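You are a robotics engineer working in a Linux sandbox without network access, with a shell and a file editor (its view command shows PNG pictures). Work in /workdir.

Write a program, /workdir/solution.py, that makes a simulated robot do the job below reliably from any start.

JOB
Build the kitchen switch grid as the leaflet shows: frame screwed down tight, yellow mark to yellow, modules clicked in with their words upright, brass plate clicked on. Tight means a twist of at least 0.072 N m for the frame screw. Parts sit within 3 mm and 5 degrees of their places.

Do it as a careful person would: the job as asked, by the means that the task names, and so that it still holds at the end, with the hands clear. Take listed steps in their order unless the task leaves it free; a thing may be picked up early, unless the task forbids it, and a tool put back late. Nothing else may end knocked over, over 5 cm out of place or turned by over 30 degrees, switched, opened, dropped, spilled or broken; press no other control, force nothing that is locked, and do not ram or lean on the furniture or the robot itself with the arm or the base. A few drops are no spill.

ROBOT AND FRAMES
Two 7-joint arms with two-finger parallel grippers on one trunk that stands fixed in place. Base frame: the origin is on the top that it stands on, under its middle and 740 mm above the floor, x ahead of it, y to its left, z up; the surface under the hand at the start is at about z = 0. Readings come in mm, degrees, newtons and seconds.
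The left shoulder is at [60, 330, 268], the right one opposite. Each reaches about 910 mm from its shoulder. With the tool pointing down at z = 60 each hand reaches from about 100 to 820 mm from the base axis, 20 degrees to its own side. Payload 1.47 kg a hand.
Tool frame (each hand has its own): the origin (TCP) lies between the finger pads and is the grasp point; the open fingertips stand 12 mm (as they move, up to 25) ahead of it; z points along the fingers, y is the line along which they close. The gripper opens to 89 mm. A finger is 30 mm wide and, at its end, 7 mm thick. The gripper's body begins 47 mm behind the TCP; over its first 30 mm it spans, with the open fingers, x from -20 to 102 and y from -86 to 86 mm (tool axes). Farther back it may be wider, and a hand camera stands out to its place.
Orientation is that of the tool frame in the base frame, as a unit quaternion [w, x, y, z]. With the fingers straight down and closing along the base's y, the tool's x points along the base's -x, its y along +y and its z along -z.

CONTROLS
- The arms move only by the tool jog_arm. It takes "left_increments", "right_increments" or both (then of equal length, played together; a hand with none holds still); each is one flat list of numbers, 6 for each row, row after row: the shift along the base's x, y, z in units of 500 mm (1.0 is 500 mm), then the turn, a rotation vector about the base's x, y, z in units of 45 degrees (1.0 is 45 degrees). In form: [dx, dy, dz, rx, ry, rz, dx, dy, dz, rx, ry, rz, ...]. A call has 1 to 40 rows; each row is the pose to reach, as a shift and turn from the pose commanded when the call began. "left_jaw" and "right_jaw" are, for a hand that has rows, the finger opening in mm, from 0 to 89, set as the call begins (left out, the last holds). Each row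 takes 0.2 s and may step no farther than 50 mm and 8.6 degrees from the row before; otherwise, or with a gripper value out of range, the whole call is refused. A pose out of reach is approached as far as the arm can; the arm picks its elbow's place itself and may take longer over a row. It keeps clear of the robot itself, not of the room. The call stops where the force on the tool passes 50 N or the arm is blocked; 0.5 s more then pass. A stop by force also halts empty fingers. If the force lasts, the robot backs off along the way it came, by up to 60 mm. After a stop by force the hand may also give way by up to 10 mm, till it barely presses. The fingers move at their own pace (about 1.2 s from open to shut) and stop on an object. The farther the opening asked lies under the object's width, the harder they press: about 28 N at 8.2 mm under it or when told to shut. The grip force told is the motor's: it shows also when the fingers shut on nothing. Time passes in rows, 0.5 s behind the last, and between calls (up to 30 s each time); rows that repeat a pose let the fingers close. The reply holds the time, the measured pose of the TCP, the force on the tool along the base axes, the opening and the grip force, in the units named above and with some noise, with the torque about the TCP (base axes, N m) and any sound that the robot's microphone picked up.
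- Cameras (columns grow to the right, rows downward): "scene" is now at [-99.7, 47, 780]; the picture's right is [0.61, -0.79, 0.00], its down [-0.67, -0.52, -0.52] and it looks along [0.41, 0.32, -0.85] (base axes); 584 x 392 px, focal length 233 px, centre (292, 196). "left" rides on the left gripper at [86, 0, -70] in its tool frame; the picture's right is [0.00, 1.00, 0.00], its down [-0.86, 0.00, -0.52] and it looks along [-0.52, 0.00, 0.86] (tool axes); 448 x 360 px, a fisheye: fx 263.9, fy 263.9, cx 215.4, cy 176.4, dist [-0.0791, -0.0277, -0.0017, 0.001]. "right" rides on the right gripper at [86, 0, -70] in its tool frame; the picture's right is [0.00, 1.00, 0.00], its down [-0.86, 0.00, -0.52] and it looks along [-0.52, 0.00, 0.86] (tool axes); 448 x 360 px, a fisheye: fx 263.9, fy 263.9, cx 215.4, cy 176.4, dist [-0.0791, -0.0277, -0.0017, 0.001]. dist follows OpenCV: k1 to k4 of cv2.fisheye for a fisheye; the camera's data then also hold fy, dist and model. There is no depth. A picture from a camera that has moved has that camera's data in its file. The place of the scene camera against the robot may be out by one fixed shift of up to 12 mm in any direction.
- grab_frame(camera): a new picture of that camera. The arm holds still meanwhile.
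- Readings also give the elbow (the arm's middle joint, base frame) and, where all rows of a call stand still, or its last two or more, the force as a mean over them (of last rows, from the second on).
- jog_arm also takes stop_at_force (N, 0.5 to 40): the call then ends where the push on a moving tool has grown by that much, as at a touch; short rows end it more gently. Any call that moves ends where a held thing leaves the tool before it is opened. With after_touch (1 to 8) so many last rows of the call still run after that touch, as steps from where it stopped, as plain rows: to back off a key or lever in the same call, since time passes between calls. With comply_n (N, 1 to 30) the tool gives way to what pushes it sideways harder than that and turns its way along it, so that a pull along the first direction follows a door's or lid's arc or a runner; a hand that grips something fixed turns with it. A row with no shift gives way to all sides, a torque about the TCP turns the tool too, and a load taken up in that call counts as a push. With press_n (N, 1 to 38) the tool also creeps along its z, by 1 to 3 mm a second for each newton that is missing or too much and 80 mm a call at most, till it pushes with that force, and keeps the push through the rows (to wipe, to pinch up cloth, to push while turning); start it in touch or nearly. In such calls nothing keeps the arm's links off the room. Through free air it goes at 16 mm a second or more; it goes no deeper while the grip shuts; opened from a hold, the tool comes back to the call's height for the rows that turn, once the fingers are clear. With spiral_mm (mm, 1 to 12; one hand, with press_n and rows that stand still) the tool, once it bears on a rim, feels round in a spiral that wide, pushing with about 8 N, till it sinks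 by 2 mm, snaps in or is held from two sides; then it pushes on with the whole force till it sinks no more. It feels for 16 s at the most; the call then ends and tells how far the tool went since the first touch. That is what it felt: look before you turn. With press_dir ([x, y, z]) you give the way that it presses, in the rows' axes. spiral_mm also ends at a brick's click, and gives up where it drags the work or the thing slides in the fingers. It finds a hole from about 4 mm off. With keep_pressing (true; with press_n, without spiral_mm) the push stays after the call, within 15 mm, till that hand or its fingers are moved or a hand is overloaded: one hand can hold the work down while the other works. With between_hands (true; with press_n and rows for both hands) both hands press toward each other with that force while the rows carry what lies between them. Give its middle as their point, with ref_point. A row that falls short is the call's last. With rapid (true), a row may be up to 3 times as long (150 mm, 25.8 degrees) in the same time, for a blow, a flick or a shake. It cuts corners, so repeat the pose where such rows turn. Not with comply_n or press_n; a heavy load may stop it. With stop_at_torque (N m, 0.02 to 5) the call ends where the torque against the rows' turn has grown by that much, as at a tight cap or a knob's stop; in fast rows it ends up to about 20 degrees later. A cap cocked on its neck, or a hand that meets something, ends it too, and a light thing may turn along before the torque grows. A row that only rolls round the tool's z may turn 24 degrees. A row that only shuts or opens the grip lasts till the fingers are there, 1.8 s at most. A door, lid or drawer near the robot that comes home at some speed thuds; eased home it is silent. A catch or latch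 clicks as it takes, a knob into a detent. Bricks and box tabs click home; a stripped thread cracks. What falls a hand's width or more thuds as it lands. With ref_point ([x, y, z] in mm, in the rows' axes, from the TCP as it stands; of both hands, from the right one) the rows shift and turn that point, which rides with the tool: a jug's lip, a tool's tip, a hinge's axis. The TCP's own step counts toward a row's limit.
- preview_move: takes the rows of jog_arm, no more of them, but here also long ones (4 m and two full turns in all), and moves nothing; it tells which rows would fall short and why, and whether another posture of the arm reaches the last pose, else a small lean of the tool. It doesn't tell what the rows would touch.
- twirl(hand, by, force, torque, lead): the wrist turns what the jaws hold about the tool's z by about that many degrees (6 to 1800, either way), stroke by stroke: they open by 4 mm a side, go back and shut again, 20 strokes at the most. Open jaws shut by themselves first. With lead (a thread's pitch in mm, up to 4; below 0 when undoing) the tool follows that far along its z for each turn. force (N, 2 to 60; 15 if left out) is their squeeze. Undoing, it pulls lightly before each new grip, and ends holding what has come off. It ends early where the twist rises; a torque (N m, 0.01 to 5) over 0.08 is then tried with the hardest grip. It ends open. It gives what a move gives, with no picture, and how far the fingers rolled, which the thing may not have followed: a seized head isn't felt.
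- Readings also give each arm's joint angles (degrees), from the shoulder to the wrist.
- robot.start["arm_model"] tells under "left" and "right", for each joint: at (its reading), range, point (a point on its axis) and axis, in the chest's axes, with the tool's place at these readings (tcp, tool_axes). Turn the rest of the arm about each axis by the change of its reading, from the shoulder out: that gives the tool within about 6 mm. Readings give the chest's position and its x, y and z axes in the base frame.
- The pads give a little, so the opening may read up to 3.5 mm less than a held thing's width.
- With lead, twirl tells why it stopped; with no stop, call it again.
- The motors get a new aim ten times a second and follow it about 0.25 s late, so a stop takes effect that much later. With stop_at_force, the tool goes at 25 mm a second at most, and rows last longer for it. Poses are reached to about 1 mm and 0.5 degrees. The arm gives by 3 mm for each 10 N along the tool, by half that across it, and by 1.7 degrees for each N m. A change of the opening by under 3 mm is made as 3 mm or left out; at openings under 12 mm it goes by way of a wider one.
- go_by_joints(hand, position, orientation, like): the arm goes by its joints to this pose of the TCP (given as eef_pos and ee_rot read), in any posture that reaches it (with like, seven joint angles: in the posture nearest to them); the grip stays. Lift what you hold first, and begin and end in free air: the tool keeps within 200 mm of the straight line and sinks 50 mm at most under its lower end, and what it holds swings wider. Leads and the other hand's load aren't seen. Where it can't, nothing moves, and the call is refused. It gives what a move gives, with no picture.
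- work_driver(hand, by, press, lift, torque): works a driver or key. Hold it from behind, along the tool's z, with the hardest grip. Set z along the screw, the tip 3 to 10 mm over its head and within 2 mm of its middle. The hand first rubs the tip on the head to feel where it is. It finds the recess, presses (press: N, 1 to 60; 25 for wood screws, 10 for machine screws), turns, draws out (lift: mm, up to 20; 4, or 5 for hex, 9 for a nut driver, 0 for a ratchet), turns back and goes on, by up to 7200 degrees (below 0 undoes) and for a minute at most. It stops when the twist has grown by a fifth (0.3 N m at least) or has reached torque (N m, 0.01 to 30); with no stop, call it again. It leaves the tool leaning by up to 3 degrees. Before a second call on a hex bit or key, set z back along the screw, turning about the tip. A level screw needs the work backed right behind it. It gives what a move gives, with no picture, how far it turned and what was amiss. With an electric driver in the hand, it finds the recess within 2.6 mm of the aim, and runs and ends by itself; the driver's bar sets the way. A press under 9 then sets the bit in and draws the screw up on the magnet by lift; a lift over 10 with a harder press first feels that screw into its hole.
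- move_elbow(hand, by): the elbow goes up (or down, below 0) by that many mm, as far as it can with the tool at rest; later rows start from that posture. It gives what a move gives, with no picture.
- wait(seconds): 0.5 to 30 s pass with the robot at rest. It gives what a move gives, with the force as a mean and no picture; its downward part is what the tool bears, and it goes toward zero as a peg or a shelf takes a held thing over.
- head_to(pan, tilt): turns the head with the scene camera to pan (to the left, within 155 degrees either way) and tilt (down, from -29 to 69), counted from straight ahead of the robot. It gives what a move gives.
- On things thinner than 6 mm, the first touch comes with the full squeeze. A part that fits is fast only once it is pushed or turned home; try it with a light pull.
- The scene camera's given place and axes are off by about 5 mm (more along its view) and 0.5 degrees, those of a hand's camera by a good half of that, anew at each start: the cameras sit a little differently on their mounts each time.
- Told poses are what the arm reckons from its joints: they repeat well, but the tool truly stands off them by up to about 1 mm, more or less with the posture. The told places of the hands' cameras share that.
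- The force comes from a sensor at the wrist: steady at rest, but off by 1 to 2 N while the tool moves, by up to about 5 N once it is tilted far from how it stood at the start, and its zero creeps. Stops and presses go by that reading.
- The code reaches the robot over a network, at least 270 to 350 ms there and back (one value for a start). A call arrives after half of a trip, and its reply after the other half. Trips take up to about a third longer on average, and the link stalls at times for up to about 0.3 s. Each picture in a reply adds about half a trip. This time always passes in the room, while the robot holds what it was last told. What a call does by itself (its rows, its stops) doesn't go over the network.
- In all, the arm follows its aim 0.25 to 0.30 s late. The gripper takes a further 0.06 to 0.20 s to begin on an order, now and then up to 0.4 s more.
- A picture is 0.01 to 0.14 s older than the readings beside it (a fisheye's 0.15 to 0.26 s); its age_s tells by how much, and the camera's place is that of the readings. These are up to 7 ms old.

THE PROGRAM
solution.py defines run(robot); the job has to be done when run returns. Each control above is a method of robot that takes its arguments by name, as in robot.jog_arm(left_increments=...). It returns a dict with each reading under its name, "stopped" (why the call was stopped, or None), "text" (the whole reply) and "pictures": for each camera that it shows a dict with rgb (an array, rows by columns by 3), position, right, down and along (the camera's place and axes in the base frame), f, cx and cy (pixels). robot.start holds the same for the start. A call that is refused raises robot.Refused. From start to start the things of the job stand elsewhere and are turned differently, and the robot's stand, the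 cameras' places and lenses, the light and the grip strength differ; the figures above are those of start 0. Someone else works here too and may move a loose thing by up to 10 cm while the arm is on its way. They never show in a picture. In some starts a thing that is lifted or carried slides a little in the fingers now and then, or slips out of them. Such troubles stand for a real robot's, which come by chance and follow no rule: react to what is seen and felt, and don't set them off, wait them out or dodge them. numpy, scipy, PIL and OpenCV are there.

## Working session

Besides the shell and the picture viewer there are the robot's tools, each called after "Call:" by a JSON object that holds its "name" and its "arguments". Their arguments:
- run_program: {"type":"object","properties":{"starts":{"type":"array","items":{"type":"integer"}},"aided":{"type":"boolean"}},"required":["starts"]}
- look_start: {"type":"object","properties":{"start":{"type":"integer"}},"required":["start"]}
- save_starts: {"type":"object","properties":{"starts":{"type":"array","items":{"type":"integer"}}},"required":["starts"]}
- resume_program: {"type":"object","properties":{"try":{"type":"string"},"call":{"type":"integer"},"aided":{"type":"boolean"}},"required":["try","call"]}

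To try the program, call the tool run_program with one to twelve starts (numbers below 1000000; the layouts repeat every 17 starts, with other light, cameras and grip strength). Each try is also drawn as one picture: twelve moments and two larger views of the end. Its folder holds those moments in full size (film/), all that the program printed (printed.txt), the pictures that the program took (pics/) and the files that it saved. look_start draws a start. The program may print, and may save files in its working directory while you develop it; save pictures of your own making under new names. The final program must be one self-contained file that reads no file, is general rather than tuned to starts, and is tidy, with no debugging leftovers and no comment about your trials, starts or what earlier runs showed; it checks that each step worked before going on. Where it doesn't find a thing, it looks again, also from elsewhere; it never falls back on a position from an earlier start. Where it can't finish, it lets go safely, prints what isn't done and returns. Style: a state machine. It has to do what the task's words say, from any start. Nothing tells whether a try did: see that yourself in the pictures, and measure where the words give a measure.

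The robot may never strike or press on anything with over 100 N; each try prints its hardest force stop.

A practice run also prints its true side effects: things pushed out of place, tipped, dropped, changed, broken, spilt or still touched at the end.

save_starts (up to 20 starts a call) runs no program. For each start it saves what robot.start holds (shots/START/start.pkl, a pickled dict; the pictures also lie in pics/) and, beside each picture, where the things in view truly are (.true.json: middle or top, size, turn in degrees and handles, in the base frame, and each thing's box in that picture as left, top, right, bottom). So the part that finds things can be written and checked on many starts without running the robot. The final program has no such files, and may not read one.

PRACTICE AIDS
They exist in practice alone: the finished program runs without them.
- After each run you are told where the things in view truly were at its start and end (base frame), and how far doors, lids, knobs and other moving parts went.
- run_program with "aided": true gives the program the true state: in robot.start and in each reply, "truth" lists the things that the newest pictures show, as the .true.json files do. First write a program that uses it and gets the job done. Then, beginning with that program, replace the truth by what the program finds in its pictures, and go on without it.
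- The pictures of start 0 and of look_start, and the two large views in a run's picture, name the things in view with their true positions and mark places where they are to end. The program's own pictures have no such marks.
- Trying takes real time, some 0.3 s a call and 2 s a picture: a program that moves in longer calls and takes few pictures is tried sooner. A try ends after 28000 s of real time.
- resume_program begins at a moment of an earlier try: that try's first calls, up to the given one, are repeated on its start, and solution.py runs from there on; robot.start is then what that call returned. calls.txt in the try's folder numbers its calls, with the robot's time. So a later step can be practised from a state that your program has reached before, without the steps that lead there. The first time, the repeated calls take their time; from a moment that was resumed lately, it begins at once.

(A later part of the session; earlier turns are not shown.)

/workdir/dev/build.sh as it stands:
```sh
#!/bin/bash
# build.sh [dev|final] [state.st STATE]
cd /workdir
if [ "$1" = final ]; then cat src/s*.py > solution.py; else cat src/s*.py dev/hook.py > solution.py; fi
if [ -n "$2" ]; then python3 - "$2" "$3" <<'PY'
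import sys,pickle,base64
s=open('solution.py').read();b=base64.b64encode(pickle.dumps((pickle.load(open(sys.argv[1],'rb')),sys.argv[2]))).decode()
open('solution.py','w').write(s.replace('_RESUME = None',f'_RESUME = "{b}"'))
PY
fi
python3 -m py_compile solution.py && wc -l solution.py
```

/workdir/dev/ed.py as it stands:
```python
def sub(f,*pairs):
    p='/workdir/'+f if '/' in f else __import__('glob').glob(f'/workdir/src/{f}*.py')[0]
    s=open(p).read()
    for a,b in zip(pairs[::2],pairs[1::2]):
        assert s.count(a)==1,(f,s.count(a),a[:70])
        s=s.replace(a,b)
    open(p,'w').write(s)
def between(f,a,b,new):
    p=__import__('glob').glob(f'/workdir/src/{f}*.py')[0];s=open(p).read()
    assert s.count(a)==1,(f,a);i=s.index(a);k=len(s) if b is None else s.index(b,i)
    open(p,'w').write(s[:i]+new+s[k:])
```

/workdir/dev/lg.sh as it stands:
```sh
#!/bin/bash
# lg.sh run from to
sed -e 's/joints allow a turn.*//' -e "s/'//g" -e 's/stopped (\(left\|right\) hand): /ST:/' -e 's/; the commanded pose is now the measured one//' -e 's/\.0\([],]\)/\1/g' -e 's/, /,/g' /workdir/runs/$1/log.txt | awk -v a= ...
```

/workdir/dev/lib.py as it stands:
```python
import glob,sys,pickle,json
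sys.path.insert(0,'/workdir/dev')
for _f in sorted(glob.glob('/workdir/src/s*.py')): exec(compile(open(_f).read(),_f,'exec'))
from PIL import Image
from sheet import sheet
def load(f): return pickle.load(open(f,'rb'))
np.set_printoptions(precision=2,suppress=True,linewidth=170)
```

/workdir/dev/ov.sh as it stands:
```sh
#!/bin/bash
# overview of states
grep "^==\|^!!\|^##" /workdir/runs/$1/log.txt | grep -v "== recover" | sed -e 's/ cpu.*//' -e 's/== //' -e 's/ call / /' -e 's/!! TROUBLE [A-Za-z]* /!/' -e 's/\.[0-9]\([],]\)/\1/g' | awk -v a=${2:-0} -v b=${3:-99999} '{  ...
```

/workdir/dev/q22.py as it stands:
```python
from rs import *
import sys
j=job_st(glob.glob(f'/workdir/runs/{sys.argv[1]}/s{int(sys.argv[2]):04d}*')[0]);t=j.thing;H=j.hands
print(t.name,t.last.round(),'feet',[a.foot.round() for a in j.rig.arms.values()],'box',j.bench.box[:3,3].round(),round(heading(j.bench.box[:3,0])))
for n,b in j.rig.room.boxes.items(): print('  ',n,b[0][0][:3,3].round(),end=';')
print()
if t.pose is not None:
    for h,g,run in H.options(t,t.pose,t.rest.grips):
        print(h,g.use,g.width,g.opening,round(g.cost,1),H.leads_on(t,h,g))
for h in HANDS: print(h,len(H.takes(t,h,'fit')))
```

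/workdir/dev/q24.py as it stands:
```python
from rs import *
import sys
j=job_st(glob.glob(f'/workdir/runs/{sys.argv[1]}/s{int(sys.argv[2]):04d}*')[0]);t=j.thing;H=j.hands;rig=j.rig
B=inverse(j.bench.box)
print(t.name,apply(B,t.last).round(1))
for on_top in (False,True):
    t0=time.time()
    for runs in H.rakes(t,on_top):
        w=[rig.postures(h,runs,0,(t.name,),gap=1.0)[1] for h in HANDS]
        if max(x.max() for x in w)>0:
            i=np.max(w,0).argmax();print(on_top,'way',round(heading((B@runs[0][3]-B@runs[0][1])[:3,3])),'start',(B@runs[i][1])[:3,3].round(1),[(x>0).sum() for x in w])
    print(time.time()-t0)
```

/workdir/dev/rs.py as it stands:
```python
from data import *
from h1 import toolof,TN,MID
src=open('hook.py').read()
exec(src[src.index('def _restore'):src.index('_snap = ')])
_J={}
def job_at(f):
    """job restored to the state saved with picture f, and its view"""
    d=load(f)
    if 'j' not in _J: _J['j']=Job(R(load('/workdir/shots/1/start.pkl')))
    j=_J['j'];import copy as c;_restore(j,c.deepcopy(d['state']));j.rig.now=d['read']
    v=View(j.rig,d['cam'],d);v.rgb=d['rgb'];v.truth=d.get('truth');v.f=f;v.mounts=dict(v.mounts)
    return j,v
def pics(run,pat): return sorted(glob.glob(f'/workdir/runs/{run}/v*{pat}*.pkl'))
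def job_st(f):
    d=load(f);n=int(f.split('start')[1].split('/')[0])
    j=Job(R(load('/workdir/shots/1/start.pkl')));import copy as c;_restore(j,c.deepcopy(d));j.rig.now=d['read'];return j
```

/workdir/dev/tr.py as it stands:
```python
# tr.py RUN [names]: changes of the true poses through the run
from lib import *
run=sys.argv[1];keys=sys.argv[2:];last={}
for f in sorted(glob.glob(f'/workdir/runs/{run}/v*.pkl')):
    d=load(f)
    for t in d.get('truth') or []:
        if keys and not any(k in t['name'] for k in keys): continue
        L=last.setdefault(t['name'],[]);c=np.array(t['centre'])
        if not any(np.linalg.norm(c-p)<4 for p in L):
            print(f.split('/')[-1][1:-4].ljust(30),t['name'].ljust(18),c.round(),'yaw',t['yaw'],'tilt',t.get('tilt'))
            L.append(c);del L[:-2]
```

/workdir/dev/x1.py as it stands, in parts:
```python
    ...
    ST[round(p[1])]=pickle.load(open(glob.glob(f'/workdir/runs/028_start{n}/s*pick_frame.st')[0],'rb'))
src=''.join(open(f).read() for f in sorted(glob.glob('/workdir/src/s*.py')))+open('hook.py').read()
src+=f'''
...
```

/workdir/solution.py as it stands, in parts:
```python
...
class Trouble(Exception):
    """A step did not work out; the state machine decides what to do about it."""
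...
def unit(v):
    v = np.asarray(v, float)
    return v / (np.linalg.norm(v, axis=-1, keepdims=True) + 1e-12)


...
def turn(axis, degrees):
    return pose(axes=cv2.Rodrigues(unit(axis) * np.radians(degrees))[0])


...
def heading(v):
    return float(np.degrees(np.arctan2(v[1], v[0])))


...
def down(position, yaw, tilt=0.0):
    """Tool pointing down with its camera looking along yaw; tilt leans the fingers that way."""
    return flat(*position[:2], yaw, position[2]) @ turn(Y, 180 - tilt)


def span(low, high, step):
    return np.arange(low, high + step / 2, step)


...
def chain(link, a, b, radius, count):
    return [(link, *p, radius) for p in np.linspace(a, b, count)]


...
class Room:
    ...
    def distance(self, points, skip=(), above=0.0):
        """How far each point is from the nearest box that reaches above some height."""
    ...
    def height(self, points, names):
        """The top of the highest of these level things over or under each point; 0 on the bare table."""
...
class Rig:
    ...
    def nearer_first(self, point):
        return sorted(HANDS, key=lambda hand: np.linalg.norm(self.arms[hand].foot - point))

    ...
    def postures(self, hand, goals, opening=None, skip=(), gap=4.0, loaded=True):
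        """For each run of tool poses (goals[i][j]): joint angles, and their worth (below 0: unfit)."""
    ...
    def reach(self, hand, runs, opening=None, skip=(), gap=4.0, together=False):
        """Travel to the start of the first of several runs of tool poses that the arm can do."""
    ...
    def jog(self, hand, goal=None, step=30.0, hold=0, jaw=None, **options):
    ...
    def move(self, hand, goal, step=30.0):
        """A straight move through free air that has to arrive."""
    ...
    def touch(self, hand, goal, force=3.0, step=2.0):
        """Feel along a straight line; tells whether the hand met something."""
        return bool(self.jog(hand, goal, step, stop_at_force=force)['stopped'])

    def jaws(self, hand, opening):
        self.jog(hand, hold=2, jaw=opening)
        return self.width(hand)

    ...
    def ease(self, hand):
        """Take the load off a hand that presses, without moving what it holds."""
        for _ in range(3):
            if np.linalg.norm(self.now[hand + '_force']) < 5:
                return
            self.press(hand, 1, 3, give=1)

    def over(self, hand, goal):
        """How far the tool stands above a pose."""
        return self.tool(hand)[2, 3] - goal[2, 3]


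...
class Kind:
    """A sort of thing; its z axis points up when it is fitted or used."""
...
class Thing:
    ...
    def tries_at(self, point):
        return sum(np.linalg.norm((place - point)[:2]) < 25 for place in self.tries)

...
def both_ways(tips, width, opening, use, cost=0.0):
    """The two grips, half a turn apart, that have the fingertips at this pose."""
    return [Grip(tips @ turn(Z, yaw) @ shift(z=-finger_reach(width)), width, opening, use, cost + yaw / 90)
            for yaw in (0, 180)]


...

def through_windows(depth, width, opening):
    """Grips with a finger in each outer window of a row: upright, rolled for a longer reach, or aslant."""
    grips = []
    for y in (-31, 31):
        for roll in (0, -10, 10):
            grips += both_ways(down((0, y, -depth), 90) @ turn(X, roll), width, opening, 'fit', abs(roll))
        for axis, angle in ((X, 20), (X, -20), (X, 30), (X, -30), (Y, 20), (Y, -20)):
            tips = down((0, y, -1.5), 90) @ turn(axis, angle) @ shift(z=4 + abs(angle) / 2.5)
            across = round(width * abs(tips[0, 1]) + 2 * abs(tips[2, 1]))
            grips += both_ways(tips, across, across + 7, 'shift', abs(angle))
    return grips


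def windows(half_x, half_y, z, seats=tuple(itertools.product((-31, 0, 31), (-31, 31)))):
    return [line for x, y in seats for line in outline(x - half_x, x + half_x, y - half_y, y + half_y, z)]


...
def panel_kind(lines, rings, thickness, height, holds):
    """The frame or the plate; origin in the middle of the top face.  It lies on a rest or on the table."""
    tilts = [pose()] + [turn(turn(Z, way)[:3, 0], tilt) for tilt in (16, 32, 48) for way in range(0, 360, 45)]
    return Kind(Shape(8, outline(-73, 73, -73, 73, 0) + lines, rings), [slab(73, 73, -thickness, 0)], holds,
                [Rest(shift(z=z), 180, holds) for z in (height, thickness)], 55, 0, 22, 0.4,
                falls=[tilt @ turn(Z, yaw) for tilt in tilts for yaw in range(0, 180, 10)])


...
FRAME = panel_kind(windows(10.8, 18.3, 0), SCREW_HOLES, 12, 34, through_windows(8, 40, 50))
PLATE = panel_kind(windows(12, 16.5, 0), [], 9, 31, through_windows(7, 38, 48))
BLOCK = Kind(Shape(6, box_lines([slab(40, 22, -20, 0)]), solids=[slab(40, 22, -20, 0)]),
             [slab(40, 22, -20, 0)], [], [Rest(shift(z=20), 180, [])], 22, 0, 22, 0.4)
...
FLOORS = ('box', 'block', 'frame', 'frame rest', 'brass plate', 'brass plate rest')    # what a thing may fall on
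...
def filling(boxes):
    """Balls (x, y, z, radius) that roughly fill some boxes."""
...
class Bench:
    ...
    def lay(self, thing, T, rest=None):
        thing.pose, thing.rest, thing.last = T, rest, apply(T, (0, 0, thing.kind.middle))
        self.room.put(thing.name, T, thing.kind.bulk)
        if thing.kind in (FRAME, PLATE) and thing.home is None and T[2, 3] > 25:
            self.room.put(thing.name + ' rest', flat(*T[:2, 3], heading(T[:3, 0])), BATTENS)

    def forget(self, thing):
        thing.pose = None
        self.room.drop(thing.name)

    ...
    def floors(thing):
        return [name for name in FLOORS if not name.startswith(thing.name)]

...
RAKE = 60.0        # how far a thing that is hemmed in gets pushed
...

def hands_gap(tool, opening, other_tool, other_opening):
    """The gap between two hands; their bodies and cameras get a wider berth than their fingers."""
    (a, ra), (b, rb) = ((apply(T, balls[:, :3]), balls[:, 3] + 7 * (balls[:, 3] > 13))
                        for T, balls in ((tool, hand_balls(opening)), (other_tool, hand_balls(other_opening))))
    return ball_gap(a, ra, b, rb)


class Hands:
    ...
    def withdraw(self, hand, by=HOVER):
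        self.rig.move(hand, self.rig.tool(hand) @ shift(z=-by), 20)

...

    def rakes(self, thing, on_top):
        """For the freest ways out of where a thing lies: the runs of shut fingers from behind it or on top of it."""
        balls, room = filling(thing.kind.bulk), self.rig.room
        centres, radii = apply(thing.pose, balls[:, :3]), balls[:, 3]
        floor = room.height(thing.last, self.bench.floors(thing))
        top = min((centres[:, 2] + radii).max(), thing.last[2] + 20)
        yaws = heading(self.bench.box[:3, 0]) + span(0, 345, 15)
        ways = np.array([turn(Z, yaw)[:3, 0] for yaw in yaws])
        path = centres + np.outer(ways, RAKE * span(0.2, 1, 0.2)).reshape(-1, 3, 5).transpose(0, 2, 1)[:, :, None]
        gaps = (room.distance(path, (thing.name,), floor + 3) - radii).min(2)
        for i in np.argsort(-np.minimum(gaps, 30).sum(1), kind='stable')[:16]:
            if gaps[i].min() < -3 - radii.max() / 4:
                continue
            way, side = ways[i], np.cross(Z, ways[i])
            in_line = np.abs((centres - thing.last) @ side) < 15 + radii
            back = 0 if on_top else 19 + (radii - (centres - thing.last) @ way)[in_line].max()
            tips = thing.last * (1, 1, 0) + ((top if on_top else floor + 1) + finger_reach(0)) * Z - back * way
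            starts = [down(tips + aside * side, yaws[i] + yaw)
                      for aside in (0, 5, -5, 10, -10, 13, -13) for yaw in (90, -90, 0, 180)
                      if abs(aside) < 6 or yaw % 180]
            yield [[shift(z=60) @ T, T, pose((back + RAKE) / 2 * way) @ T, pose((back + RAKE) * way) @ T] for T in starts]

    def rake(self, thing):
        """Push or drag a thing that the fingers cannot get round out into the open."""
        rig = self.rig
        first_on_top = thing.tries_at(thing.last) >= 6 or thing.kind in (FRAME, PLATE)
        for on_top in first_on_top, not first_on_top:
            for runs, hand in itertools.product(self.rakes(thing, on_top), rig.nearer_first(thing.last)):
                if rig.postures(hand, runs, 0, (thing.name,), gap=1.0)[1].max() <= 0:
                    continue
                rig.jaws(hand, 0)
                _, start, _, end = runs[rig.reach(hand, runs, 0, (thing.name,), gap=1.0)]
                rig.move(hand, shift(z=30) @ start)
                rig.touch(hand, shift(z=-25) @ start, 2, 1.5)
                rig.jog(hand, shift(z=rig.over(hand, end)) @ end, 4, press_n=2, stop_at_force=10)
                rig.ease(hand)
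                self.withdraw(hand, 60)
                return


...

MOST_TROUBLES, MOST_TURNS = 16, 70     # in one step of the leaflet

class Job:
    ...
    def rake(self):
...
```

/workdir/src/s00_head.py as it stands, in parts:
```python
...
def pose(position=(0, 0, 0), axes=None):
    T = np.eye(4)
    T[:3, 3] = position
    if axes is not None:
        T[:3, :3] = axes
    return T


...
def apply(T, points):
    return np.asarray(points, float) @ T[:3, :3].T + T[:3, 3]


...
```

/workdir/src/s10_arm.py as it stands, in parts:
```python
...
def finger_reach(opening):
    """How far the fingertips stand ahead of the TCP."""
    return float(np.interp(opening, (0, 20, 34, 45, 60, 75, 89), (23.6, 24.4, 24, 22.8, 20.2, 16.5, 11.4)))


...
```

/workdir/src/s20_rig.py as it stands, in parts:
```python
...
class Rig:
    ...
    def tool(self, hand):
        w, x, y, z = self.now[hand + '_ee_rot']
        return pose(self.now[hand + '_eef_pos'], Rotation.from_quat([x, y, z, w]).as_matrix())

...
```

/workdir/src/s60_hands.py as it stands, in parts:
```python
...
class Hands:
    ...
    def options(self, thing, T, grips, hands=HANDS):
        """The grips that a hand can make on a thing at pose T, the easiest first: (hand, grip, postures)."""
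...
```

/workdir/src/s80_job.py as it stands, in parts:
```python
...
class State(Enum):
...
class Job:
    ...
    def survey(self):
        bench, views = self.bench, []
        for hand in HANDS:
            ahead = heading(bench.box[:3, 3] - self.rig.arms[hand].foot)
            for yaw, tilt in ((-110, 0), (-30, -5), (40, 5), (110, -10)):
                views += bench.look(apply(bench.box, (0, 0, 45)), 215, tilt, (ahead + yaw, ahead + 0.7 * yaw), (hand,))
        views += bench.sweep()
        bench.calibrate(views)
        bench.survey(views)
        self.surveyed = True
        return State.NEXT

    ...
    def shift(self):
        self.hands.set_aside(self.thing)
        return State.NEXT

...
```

```bash
cd /workdir/dev; ./lg.sh 041_start93 0 32 190 | grep -v "preview\|wait" | head -36; ./ov.sh 041_start93 | cut -c1-500; python tr.py 041_start93 grid; python - <<'EOF'
from rs import *
np.set_printoptions(precision=1,suppress=True)
j=job_st('/workdir/runs/040_start93/s0059_pick_frame.st');t=j.thing
for h,g,run in j.hands.options(t,t.pose,t.rest.grips)[:8:2]:
    T=g.tool@shift(z=finger_reach(g.opening))
    print(h,(t.pose@g.tool)[:3,2],'tips in frame',apply(T,[(0,s*y,0) for s in(-1,1) for y in (g.opening/2,g.opening/2+7)]).tolist().__repr__()[:0],apply(T,[(0,s*y,0) for s in(-1,1) for y in (g.opening/2,g.opening/2+7)]).round(1).tolist())
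EOF
```

```text
== pick_frame call 0 cpu 0
  2 t176 jog_a r {right_jaw: 43,d: [0,0,0,0,0,0]} [668.9,21.2,125.5] F [-0.1,0,-0.1] Tz 0.01 w 43.6  
   grip right shift 36 43 lean 0 [669.3,-9.3,44] False
  4 snap right
   settle 0.65 rest 1 [-0.4,-1,-0.1] 0
  5 t180 jog_a r {d: [-0.8,-1.6,-40.7,0,-0.4,-0]} [668.1,20.2,85.4] F [-0.2,-0.1,0] Tz 0.0 w 43.6  
  6 t182 jog_a r {stop_at_force: 3,d: [0,0.1,-35,0,0,0]} [668.6,20.3,80.4] F [0,0,0.6] Tz 0.0 w 43.6 stopped in row 5 (right hand): the force on the tool changed by as much as was asked; the
  7 t184 jog_a r {d: [-0.2,-0.2,75,0,0,0]} [667.7,19.1,155.9] F [-0.3,0.1,0] Tz 0.0 w 43.6  
!! TROUBLE Trouble the fingers land on something at the frame
== recover_frame call 7 cpu 3
== pick_frame call 8 cpu 3
  10 t189 jog_a r {right_jaw: 43,d: [0,0,0,0,0,0]} [667.7,-41.5,124.8] F [0.1,0.1,0.1] Tz 0.02 w 43.6  
   grip right shift 36 43 lean 0 [668.9,-10.3,43.9] False
  12 snap right
   settle 0.67 rest 1 [0.7,-0.1,0.2] 0
  13 t193 jog_a r {d: [1,0.1,-39.3,-0.2,0.1,-0.2]} [669,-41.8,85.8] F [-0.2,0,0.1] Tz 0.01 w 43.6  
  14 t196 jog_a r {stop_at_force: 3,d: [0.1,0.1,-35,0,0,0]} [669.9,-41.5,66.5] F [0.2,-0.1,0.6] Tz 0.0 w 43.6 stopped in row 13 (right hand): the force on the tool changed by as much as was 
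  15 t198 jog_a r {d: [0.3,0.1,75,0,0,0]} [669.2,-41.7,142] F [-0.5,0.1,0.2] Tz -0.01 w 43.6  
!! TROUBLE Trouble the fingers land on something at the frame
== recover_frame call 15 cpu 5
== rake_frame call 16 cpu 5
== find_frame call 16 cpu 5
  18 t204 jog_a r {right_jaw: 89,d: [0,0,0,0,0,0]} [660.2,-35.6,197.2] F [-0.2,-0.2,-0.1] Tz 0.0 w 88.8  
  19 snap right
   settle 0.67 rest 1 [-25.1,-13.5,21.6] 0
  21 snap right
   settle 0.68 rest 1 [-0.3,0.2,0.4] 0
== pick_frame call 21 cpu 13
  24 t224 jog_a l {left_jaw: 43,d: [0,0,0,0,0,0]} [668.3,20.1,125.8] F [0,0,0.6] Tz -0.02 w 42.8  
   grip left shift 36 43 lean 0 [669.2,-10.6,44] False
  26 snap left
   settle 0.65 rest 1 [-0.3,0.3,-0.4] 0
  27 t228 jog_a l {d: [-0.3,-0.7,-40.7,0.3,-0.3,0.3]} [668.3,19.2,84.8] F [-0.3,0.2,0.6] Tz -0.02 w 42.8  
  28 t231 jog_a l {stop_at_force: 3,d: [0.1,0.2,-35,0,0,0]} [669,19,66.7] F [0.7,-0.1,0.8] Tz -0.02 w 42.8 stopped in row 12 (left hand): the force on the tool changed by as much as was aske
  29 t233 jog_a l {d: [-0.1,-0.5,75,0,0,0]} [668,19,142.9] F [0.1,0.2,0.4] Tz -0.02 w 42.8  
  30 t234 jog_a l {d: [0.9,-0.5,-1.2,0,0,-0.2]} [668.8,19,141.3] F [-0.1,0,0.3] Tz -0.02 w 42.8  
pick_frame 0; !the fingers land on something at the frame; pick_frame 8; !the fingers land on something at the frame; rake_frame 16; find_frame 16; pick_frame 21; !the fingers land on something at the frame; find_frame 31; pick_frame 88; !the left hand falls short by 6 mm and 0 degrees; rake_frame 100; find_frame 100; pick_frame 106; !the fingers land on something at the frame; find_frame 114; pick_frame 170; !the fingers land on something at the frame; rake_frame 178; find_frame 178; pick_frame
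0004_pick_frame                grid frame         [665. -10.  38.] yaw 180.0 tilt 30
0194_find_frame                grid frame         [669. -10.  37.] yaw 180.0 tilt 29
right [-0.  0. -1.] tips in frame  [[11.0, -31.0, -25.4], [17.1, -31.0, -28.9], [-26.2, -31.0, -3.9], [-32.3, -31.0, -0.4]]
left [-0.  0. -1.] tips in frame  [[11.0, -31.0, -25.4], [17.1, -31.0, -28.9], [-26.2, -31.0, -3.9], [-32.3, -31.0, -0.4]]
right [-0.  0. -1.] tips in frame  [[-26.2, -31.0, -3.9], [-32.3, -31.0, -0.4], [11.0, -31.0, -25.4], [17.1, -31.0, -28.9]]
left [-0.  0. -1.] tips in frame  [[-26.2, -31.0, -3.9], [-32.3, -31.0, -0.4], [11.0, -31.0, -25.4], [17.1, -31.0, -28.9]]
```

```bash
cd /workdir/dev && cat > e44.py <<'EOF'
from ed import *
between('s40','def through_windows(','def windows(','''def through_windows(depth, width, opening):
    """Grips with a finger in each outer window of a row, upright or rolled for a longer reach; or aslant on one bar."""
    grips, bar = [], width - 31
    for y in (-31, 31):
        for roll in (0, -10, 10):
            grips += both_ways(down((0, y, -depth), 90) @ turn(X, roll), width, opening, 'fit', abs(roll))
        for x, (axis, angle) in itertools.product((-15.5, 15.5), ((X, 20), (X, -20), (X, 35), (X, -35), (Y, 20), (Y, -20))):
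            tips = down((x, y, -1.5), 90) @ turn(axis, angle) @ shift(z=9)
            grips += both_ways(tips, bar, bar + 8, 'shift', abs(angle))
    return grips


''')
sub('s40','''holds) for z in (height, thickness)], 55, 0, 22, 0.4,
''','''holds) for z in (height, thickness)], 55, 0, 22, 0.4, ((5, 15),),
''')
EOF
python e44.py; python q22.py 040_start93 59 | tail -n +3 | head -5; cd ..; dev/build.sh dev runs/040_start93/s0059_pick_frame.st 'PICK!'; sed -i 's/^MOST_TROUBLES, MOST_TURNS = 16/MOST_TROUBLES, MOST_TURNS = 4/' solution.py
```

```text
right shift 9 17 35.0 False
right shift 9 17 35.0 False
right shift 9 17 35.0 False
right shift 9 17 35.0 False
left shift 9 17 35.0 False
2278 solution.py
```

Call:
{"name": "resume_program", "arguments": {"try": "040_start93", "call": 59, "aided": true}}

```text
start 93: the program ran to its end; ended at 416 s after 95 calls; force stops 0; side effects: none; picture: runs/042_start93/film.png
truly, at the start (base frame, mm): grid frame middle [768.0, 67.0, 28.0], turned -159.0 degrees; frame screw middle [305.0, -46.0, 3.0], turned 89.0 degrees; frame screw middle [322.0, 63.0, 3.0], turned -89.0 degrees; oven switch middle [282.0, 177.0, 13.0], turned 171.0 degrees; hob switch middle [389.0, -184.0, 13.0], turned -93.0 degrees; fridge switch middle [406.0, 136.0, 13.0], turned 97.0 degrees; neon indicator middle [231.0, -147.0, 13.0], turned -141.0 degrees; fuse module middle [603.0, 87.0, 12.0], turned -15.0 degrees; fuse module middle [506.0, 130.0, 12.0], turned -163.0 degrees; brass cover plate middle [820.0, -203.0, 27.0], turned 179.0 degrees; screw block middle [335.0, -115.0, 10.0], turned 180.0 degrees; leaflet middle [458.0, -350.0, 133.0], turned -176.0 degrees; cross screwdriver middle [127.0, 1.0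, 15.0], turned -108.0 degrees
truly, at the end (base frame, mm): grid frame middle [669.0, -10.0, 37.0], turned 180.0 degrees; frame screw middle [305.0, -46.0, 3.0], turned 89.0 degrees; frame screw middle [322.0, 63.0, 3.0], turned -89.0 degrees; oven switch middle [282.0, 177.0, 13.0], turned 171.0 degrees; hob switch middle [389.0, -184.0, 13.0], turned -93.0 degrees; fridge switch middle [406.0, 136.0, 13.0], turned 97.0 degrees; neon indicator middle [231.0, -147.0, 13.0], turned -141.0 degrees; fuse module middle [603.0, 87.0, 12.0], turned -15.0 degrees; fuse module middle [506.0, 130.0, 12.0], turned -163.0 degrees; brass cover plate middle [820.0, -203.0, 27.0], turned 179.0 degrees; leaflet middle [458.0, -350.0, 133.0], turned -176.0 degrees; screw block middle [335.0, -115.0, 10.0], turned 180.0 degrees
PICK: the fingers land on something at the frame
PICK: the fingers land on something at the frame
PICK: the fingers land on something at the frame
PICK: the fingers land on something at the frame
Not done: frame not fitted, left screw not fitted, right screw not fitted, oven switch not fitted, hob switch not fitted, fridge switch not fitted, neon not fitted, middle fuse not fitted, right fuse not fitted, brass plate not fitted, left screw not tight, right screw not tight
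sim 415.6 calls 95
```

```bash
cd /workdir/dev; ./lg.sh 042_start93 0 40 170 | grep "stop_at\|grip\|settle" | head -20; python - <<'EOF'
from rs import *
ims=[]
fs=pics('042_start93','pick')[:2]+pics('038_start100','fit_frame')[:2]
for f in fs:
    j,v=job_at(f);ims.append(cv2.resize(v.rgb,None,fx=2,fy=2,interpolation=cv2.INTER_CUBIC))
cv2.imwrite('a.png',np.vstack([np.hstack(ims[:2]),np.hstack(ims[2:4])])[...,::-1])
EOF
```

```text
   grip right shift 9 17 lean 5 [669.3,-9.3,44] False
   settle 0.62 rest 1 [-0.4,-0.8,0.2] 0
  6 t184 jog_a r {stop_at_force: 3,d: [3.1,0.2,-34.9,0,0,0]} [679,20,68.8] F [0.7,-0.3,1.1] Tz 0.01 w 16.8 stopped in row 12 (right hand): the force on the tool changed b
   grip right shift 9 17 lean 5 [668.9,-10.1,44.2] False
   settle 0.65 rest 1 [0.1,-0.4,-0.5] 0
  14 t198 jog_a r {stop_at_force: 3,d: [3.1,0.1,-34.9,0,0,0]} [652.1,20.6,84.6] F [1.1,-0.6,1] Tz 0.02 w 16.8 stopped in row 11 (right hand): the force on the tool change
   settle 0.68 rest 1 [-23.1,-13,21.5] 0
   settle 0.68 rest 1 [0,0.3,0.1] 0
   grip right shift 9 17 lean 5 [670.9,-10.2,43.7] False
   settle 0.67 rest 1 [-0.2,-0.2,-0.1] 0
  27 t230 jog_a r {stop_at_force: 3,d: [3.5,0,-34.8,0,0,0]} [680.8,-41.5,68.3] F [0.3,0.1,0.8] Tz 0.02 w 16.4 stopped in row 11 (right hand): the force on the tool change
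```

View /workdir/dev/a.png

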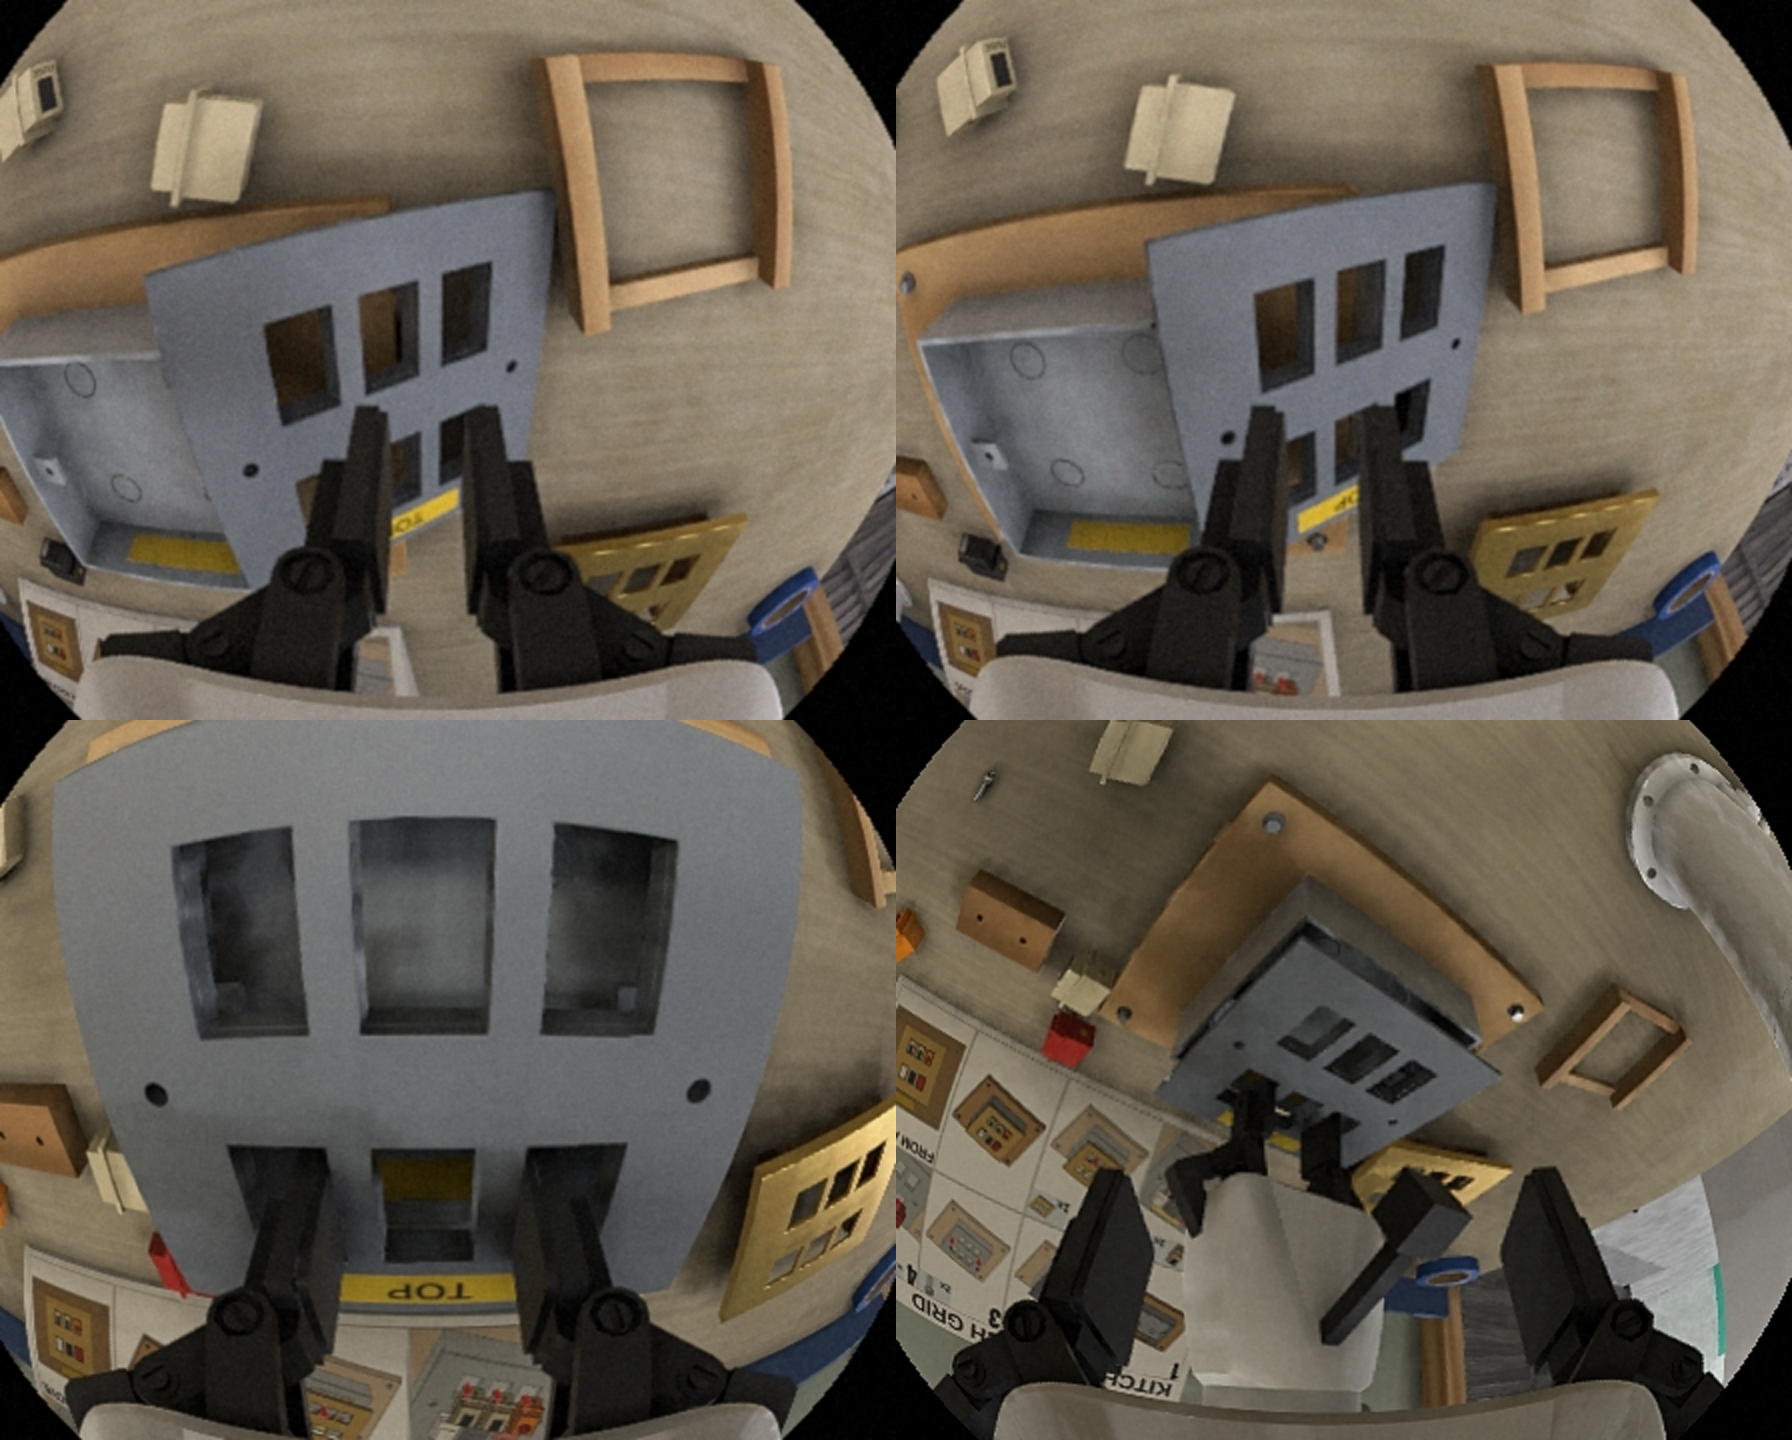

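```bash
cd /workdir/dev && cat > e45.py <<'EOF'
from ed import *
between('s40','def through_windows(','def windows(','''def through_windows(depth, width, opening):
    """Grips with a finger in each outer window of a row, upright or rolled for a longer reach."""
    return [grip for y in (-31, 31) for roll in (0, -10, 10)
            for grip in both_ways(down((0, y, -depth), 90) @ turn(X, roll), width, opening, 'fit', abs(roll))]


''')
sub('s40',''' 55, 0, 22, 0.4, ((5, 15),),
''',''' 55, 0, 22, 0.4,
''',
'''BLOCK = Kind(''','''PANELS = FRAME, PLATE
BLOCK = Kind(''')
import glob
for f in glob.glob('/workdir/src/s*.py'):
    s=open(f).read();open(f,'w').write(s.replace('(FRAME, PLATE)','PANELS'))
between('s60','    def rakes(self','    def rake(self','''    def ways_out(self, thing, centres, radii, floor):
        """The directions in which a thing may be pushed, the freest first; a leaning panel goes down its slope."""
        if thing.kind in PANELS:
            return [unit(thing.pose[:3, 2] * (1, 1, 0))]
        ways = np.array([(self.bench.box @ turn(Z, yaw))[:3, 0] for yaw in range(0, 360, 15)])
        paths = centres + np.outer(RAKE * span(0.2, 1, 0.2), ways).reshape(5, -1, 1, 3)
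        gaps = (self.rig.room.distance(paths, (thing.name,), floor + 3) - radii).min(2)
        return [ways[i] for i in np.argsort(-np.minimum(gaps, 30).sum(0), kind='stable')[:16] if gaps[:, i].min() > -4]

    def rakes(self, thing, on_top):
        """For each way out of where a thing lies: the runs of shut fingers from behind it or on top of it."""
        balls = filling(thing.kind.bulk)
        centres, radii = apply(thing.pose, balls[:, :3]), balls[:, 3]
        floor = self.rig.room.height(thing.last, self.bench.floors(thing))
        level = min((centres[:, 2] + radii).max(), thing.last[2] + 20) if on_top else floor + 1
        for way in self.ways_out(thing, centres, radii, floor):
            side = np.cross(Z, way)
            in_line = np.abs((centres - thing.last) @ side) < 15 + radii
            back = 0 if on_top else 19 + (radii - (centres - thing.last) @ way)[in_line].max()
            push = (back + RAKE / (2 if thing.kind in PANELS else 1)) * way
            tips = thing.last * (1, 1, 0) + (level + finger_reach(0)) * Z - back * way
            starts = [down(tips + aside * side, heading(way) + yaw)
                      for aside in (0, 5, -5, 10, -10, 13, -13) for yaw in (90, -90, 0, 180)
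                      if abs(aside) < 6 or yaw % 180]
            yield [[shift(z=60) @ T, T, pose(push / 2) @ T, pose(push) @ T] for T in starts]

''')
EOF
python e45.py; python q24.py 040_start93 60; python q24.py 040_start88 692 | head -4;  cd ..; dev/build.sh dev runs/040_start93/s0059_pick_frame.st 'PICK!'; sed -i 's/^MOST_TROUBLES, MOST_TURNS = 16/MOST_TROUBLES, MOST_TURNS = 6/' solution.py
```

```text
frame [-118.7  -30.8   43.8]
0.4245917797088623
True way 180 start [-118.7  -30.8   87.4] [np.int64(4), np.int64(20)]
0.2471923828125
middle fuse [ 96.4 -35.   36. ]
4.581224679946899
True way 30 start [ 96.4 -35.   77.6] [np.int64(17), np.int64(13)]
True way 15 start [ 96.4 -35.   77.6] [np.int64(20), np.int64(20)]
2277 solution.py
```

Call:
{"name": "resume_program", "arguments": {"try": "040_start93", "call": 59, "aided": true}}

```text
start 93: the program ran to its end; ended at 671 s after 163 calls; force stops 0; side effects: none; picture: runs/043_start93/film.png
truly, at the start (base frame, mm): grid frame middle [768.0, 67.0, 28.0], turned -159.0 degrees; frame screw middle [305.0, -46.0, 3.0], turned 89.0 degrees; frame screw middle [322.0, 63.0, 3.0], turned -89.0 degrees; oven switch middle [282.0, 177.0, 13.0], turned 171.0 degrees; hob switch middle [389.0, -184.0, 13.0], turned -93.0 degrees; fridge switch middle [406.0, 136.0, 13.0], turned 97.0 degrees; neon indicator middle [231.0, -147.0, 13.0], turned -141.0 degrees; fuse module middle [603.0, 87.0, 12.0], turned -15.0 degrees; fuse module middle [506.0, 130.0, 12.0], turned -163.0 degrees; brass cover plate middle [820.0, -203.0, 27.0], turned 179.0 degrees; screw block middle [335.0, -115.0, 10.0], turned 180.0 degrees; leaflet middle [458.0, -350.0, 133.0], turned -176.0 degrees;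 cross screwdriver middle [127.0, 1.0, 15.0], turned -108.0 degrees
truly, at the end (base frame, mm): grid frame middle [666.0, -11.0, 38.0], turned 180.0 degrees; frame screw middle [305.0, -46.0, 3.0], turned 89.0 degrees; oven switch middle [282.0, 177.0, 13.0], turned 171.0 degrees; hob switch middle [389.0, -184.0, 13.0], turned -93.0 degrees; fridge switch middle [406.0, 136.0, 13.0], turned 97.0 degrees; neon indicator middle [231.0, -147.0, 13.0], turned -141.0 degrees; fuse module middle [603.0, 87.0, 12.0], turned -15.0 degrees; fuse module middle [506.0, 130.0, 12.0], turned -163.0 degrees; brass cover plate middle [820.0, -203.0, 27.0], turned 179.0 degrees; leaflet middle [458.0, -350.0, 133.0], turned -176.0 degrees; screw block middle [335.0, -115.0, 10.0], turned 180.0 degrees
PICK: no hand gets at the frame
PICK: no hand gets at the frame
PICK: no hand gets at the frame
PICK: no hand gets at the frame
PICK: no hand gets at the frame
PICK: no hand gets at the frame
Not done: frame not fitted, left screw not fitted, right screw not fitted, oven switch not fitted, hob switch not fitted, fridge switch not fitted, neon not fitted, middle fuse not fitted, right fuse not fitted, brass plate not fitted, left screw not tight, right screw not tight
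sim 670.5 calls 163
```

```bash
cd /workdir/dev; ./lg.sh 043_start93 0 24 230 | grep -v "preview\|wait" | head -26
```

```text
== pick_frame call 0 cpu 0
!! TROUBLE HemmedIn no hand gets at the frame
== recover_frame call 0 cpu 1
== rake_frame call 1 cpu 1
  2 t176 jog_a r {right_jaw: 0,d: [0,0,0,0,0,0]} [662.5,1.2,183.4] F [-0.1,0.1,0] Tz 0.02 w 0.0  
  4 t183 jog_a r {d: [0.3,0.3,-30.4,0.2,-0,0.3]} [669.8,-9.1,116.9] F [-0.2,0,-0.1] Tz 0.01 w 0.0  
  5 t190 jog_a r {stop_at_force: 2,d: [0,0,-55,0,0,0]} [670,-8.9,69.6] F [0.6,0.2,0.4] Tz 0.01 w 0.0 stopped in row 34 (right hand): the force on the tool changed by as much as was asked; the commanded pose now  
  6 t193 jog_a r {press_n: 2,stop_at_force: 10,d: [29.3,-0.5,0,-0.2,0,-0.4]} [699.1,-9.7,61.7] F [0.1,0.1,0.1] Tz 0.03 w 0.0  
  7 t194 jog_a r {d: [0.1,-0.3,60,0,0,0]} [698.8,-10.1,122.5] F [-0.1,0.1,0.3] Tz 0.01 w 0.0  
== find_frame call 7 cpu 1
  9 t202 jog_a r {right_jaw: 89,d: [0,0,0,0,0,0]} [660.2,-34,197.2] F [-0.1,-0.1,-0.1] Tz 0.0 w 88.8  
  10 snap right
   settle 0.67 rest 1 [-21.9,-8.5,22.4] 0
  12 snap right
   settle 0.68 rest 1 [-0.6,0.1,-0.7] 180
== rake_frame call 12 cpu 10
  13 t216 jog_a r {right_jaw: 0,d: [0,0,0,0,0,0]} [662,1.2,183.7] F [-0.2,0.1,0.1] Tz 0.0 w 0.0  
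  15 t223 jog_a r {d: [-0.3,-0.1,-30.6,-0,-0.2,-0.1]} [668.1,-10.8,116.7] F [-0.2,0,0] Tz 0.01 w 0.0  
  16 t231 jog_a r {stop_at_force: 2,d: [0,0,-55,0,0,0]} [669.2,-10.3,70.2] F [0,0.2,0.8] Tz -0.01 w 0.0 stopped in row 34 (right hand): the force on the tool changed by as much as was asked; the commanded pose now  
  17 t233 jog_a r {press_n: 2,stop_at_force: 10,d: [29.5,-0.4,0,-0,-0.2,-0.2]} [698.2,-11.3,63.4] F [-0.5,0.2,-0.1] Tz 0.01 w 0.0  
  18 t235 jog_a r {d: [-0.1,0.1,60,0,0,0]} [698,-11.1,123.3] F [-0.4,0.2,-0.1] Tz -0.01 w 0.0  
== find_frame call 18 cpu 10
  20 t242 jog_a r {right_jaw: 89,d: [0,0,0,0,0,0]} [660,-35.7,197.3] F [-0.1,0.2,0.2] Tz -0.01 w 88.8  
  21 snap right
   settle 0.68 rest 1 [-21.1,-7.2,21.8] 0
  23 snap right
```

```bash
cd /workdir/dev && python - <<'EOF'
from ed import *
sub('s60','''        first_on_top = thing.tries_at(thing.last) >= 6 or thing.kind in PANELS
''','''        first_on_top = thing.tries_at(thing.last) >= 6 or thing.kind in PANELS
        step, force = (0.8, 8) if thing.kind in PANELS else (4, 2)
''','''@ end, 4, press_n=2, stop_at_force=10)''','''@ end, step, press_n=force, stop_at_force=force + 8)''')
EOF
cd ..; dev/build.sh dev runs/040_start93/s0059_pick_frame.st 'PICK!'; sed -i 's/^MOST_TROUBLES, MOST_TURNS = 16/MOST_TROUBLES, MOST_TURNS = 3/' solution.py
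```

```text
2278 solution.py
```

Call:
{"name": "resume_program", "arguments": {"try": "040_start93", "call": 59, "aided": true}}

```text
start 93: the program ran to its end; ended at 442 s after 87 calls; force stops 0; side effects: none; picture: runs/044_start93/film.png
truly, at the start (base frame, mm): grid frame middle [768.0, 67.0, 28.0], turned -159.0 degrees; frame screw middle [305.0, -46.0, 3.0], turned 89.0 degrees; frame screw middle [322.0, 63.0, 3.0], turned -89.0 degrees; oven switch middle [282.0, 177.0, 13.0], turned 171.0 degrees; hob switch middle [389.0, -184.0, 13.0], turned -93.0 degrees; fridge switch middle [406.0, 136.0, 13.0], turned 97.0 degrees; neon indicator middle [231.0, -147.0, 13.0], turned -141.0 degrees; fuse module middle [603.0, 87.0, 12.0], turned -15.0 degrees; fuse module middle [506.0, 130.0, 12.0], turned -163.0 degrees; brass cover plate middle [820.0, -203.0, 27.0], turned 179.0 degrees; screw block middle [335.0, -115.0, 10.0], turned 180.0 degrees; leaflet middle [458.0, -350.0, 133.0], turned -176.0 degrees; cross screwdriver middle [127.0, 1.0, 15.0], turned -108.0 degrees
truly, at the end (base frame, mm): grid frame middle [666.0, -12.0, 38.0], turned 180.0 degrees; frame screw middle [305.0, -46.0, 3.0], turned 89.0 degrees; oven switch middle [282.0, 177.0, 13.0], turned 171.0 degrees; hob switch middle [389.0, -184.0, 13.0], turned -93.0 degrees; fridge switch middle [406.0, 136.0, 13.0], turned 97.0 degrees; neon indicator middle [231.0, -147.0, 13.0], turned -141.0 degrees; fuse module middle [603.0, 87.0, 12.0], turned -15.0 degrees; fuse module middle [506.0, 130.0, 12.0], turned -163.0 degrees; brass cover plate middle [820.0, -203.0, 27.0], turned 179.0 degrees; leaflet middle [458.0, -350.0, 133.0],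 turned -176.0 degrees; screw block middle [335.0, -115.0, 10.0], turned 180.0 degrees
PICK: no hand gets at the frame
PICK: no hand gets at the frame
PICK: no hand gets at the frame
Not done: frame not fitted, left screw not fitted, right screw not fitted, oven switch not fitted, hob switch not fitted, fridge switch not fitted, neon not fitted, middle fuse not fitted, right fuse not fitted, brass plate not fitted, left screw not tight, right screw not tight
sim 441.6 calls 87
```

```bash
cd /workdir/dev; ./lg.sh 044_start93 0 90 230 | grep "press_n\|stop_at" | head; python tr.py 044_start93 grid batten
```

```text
  5 t190 jog_a r {stop_at_force: 2,d: [0,0,-55,0,0,0]} [669.4,-9.6,69.9] F [1.3,0,0.7] Tz 0.02 w 0.0 stopped in row 35 (right hand): the force on the tool changed by as much as was asked; the commanded pose now  
  6 t199 jog_a r {press_n: 8,stop_at_force: 16,d: [29.9,0.2,0,-0.1,-0.2,-0]} [698.9,-8.8,52.9] F [0.2,-0.2,4.2] Tz 0.01 w 0.0  
  18 t239 jog_a r {stop_at_force: 2,d: [0,0,-55,0,0,0]} [668.6,-11.2,70.5] F [0.1,-0.1,0.4] Tz 0.0 w 0.0 stopped in row 35 (right hand): the force on the tool changed by as much as was asked; the commanded pose now  
  19 t247 jog_a r {press_n: 8,stop_at_force: 16,d: [29.2,-0,0,0.4,0.2,0]} [697.2,-10.4,54.4] F [-0.5,-0.1,6.7] Tz -0.01 w 0.0  
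  20 t249 jog_a r {press_n: 1,comply_n: 1,d: [0,0,0,0,0,0]} [697.5,-11.6,54.2] F [-0.6,0.2,0] Tz 0.0 w 0.0  
0012_find_frame                grid frame         [664. -11.  38.] yaw 180.0 tilt 31
0012_find_frame                batten rest        [788.  73.  11.] yaw -167.0 tilt 0
0012_find_frame                batten rest        [ 820. -203.   11.] yaw 179.0 tilt 0
```

```bash
cd /workdir/dev && cat > e46.py <<'EOF'
from ed import *
between('s60','    def ways_out(self',None,'''    def rakes(self, thing, on_top):
        """For the freest ways out of where a thing lies: the runs of shut fingers from behind it or on top of it."""
        balls, room = filling(thing.kind.bulk), self.rig.room
        centres, radii = apply(thing.pose, balls[:, :3]), balls[:, 3]
        floor = room.height(thing.last, FLOORS)
        level = min((centres[:, 2] + radii).max(), thing.last[2] + 20) if on_top else floor + 1
        ways = np.array([(self.bench.box @ turn(Z, yaw))[:3, 0] for yaw in range(0, 360, 15)])
        paths = centres + np.outer(RAKE * span(0.2, 1, 0.2), ways).reshape(5, -1, 1, 3)
        gaps = (room.distance(paths, (thing.name,), floor + 3) - radii).min(2)
        for i in np.argsort(-np.minimum(gaps, 30).sum(0), kind='stable')[:16]:
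            if gaps[:, i].min() > -3:
                in_line = np.abs((centres - thing.last) @ np.cross(Z, ways[i])) < 15 + radii
                back = 0 if on_top else 19 + (radii - (centres - thing.last) @ ways[i])[in_line].max()
                yield pushes(thing.last - back * ways[i], level, (back + RAKE) * ways[i])

    def ready_to_push(self, thing, choices):
        """Bring shut fingers over the start of the first run that a hand can make; gives the hand, start and end."""
        rig = self.rig
        for runs, hand in ((runs, hand) for runs in choices for hand in rig.nearer_first(thing.last)):
            if rig.postures(hand, runs, 0, (thing.name,), gap=1.0)[1].max() > 0:
                rig.jaws(hand, 0)
                _, start, _, end = runs[rig.reach(hand, runs, 0, (thing.name,), gap=1.0)]
                rig.move(hand, shift(z=30) @ start)
                return hand, start, end
        raise Trouble(f'no hand can push the {thing.name}')

    def rake(self, thing):
        """Push or drag a small thing that the fingers cannot get round out into the open."""
        rig, on_top = self.rig, thing.tries_at(thing.last) >= 6
        choices = itertools.chain(self.rakes(thing, on_top), self.rakes(thing, not on_top))
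        hand, start, end = self.ready_to_push(thing, choices)
        rig.touch(hand, shift(z=-15) @ start, 2, 1.5)
        rig.jog(hand, shift(z=rig.over(hand, end)) @ end, 4, press_n=2, stop_at_force=10)
        rig.ease(hand)
        self.withdraw(hand, 60)

    def push_off(self, panel):
        """Push a leaning panel by its raised edge till it slides off what it leans on."""
        way = unit(panel.pose[:3, 2] * (1, 1, 0))
        back = 19 + ((panel.last - apply(panel.pose, panel.kind.shape.marks[:, :3])) @ way).max()
        level = self.rig.room.height(panel.last - np.outer(span(0, back, 1), way), self.bench.floors(panel)).max()
        hand, start, end = self.ready_to_push(panel, [pushes(panel.last - back * way, level + 1.5, 45 * way)])
        if not self.rig.touch(hand, start):
            self.rig.touch(hand, end, 12)
        self.withdraw(hand, 60)
''')
sub('s60','''def hands_gap(''','''def pushes(point, level, push):
    """Runs of shut fingers that come down to a level at about this point and then make a level push."""
    tool, side = point * (1, 1, 0) + (level + finger_reach(0)) * Z, np.cross(Z, unit(push))
    starts = [down(tool + aside * side, heading(push) + yaw)
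              for aside in (0, 5, -5, 10, -10, 13, -13) for yaw in (90, -90, 0, 180) if abs(aside) < 6 or yaw % 180]
    return [[shift(z=60) @ T, T, pose(push / 2) @ T, pose(push) @ T] for T in starts]


def hands_gap(''')
between('s80','        if thing.kind not in PANELS or thing.pose[2, 2]','        return State.NEXT','''        try:
            if thing.kind not in PANELS:
                self.hands.rake(thing)
            elif thing.pose[2, 2] < np.cos(np.radians(12)):
                self.hands.push_off(thing)
        finally:
            self.bench.forget(thing)
''')
EOF
python e46.py; cd ..; dev/build.sh dev runs/040_start93/s0059_pick_frame.st 'PICK!'; sed -i 's/^MOST_TROUBLES, MOST_TURNS = 16/MOST_TROUBLES, MOST_TURNS = 3/' solution.py; grep -n "def rake(self):" -A14 src/s80_job.py
```

```text
2292 solution.py
124:    def rake(self):
125-        thing = self.thing
126-        thing.home = thing.pose if thing.home is None else thing.home
127-        thing.tries += (thing.last,)
128-        try:
129-            if thing.kind not in PANELS:
130-                self.hands.rake(thing)
131-            elif thing.pose[2, 2] < np.cos(np.radians(12)):
132-                self.hands.push_off(thing)
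133-        finally:
134-            self.bench.forget(thing)
135-        return State.NEXT
136-
137-    def fit(self):
138-        thing, fitter = self.thing, self.fitter
```

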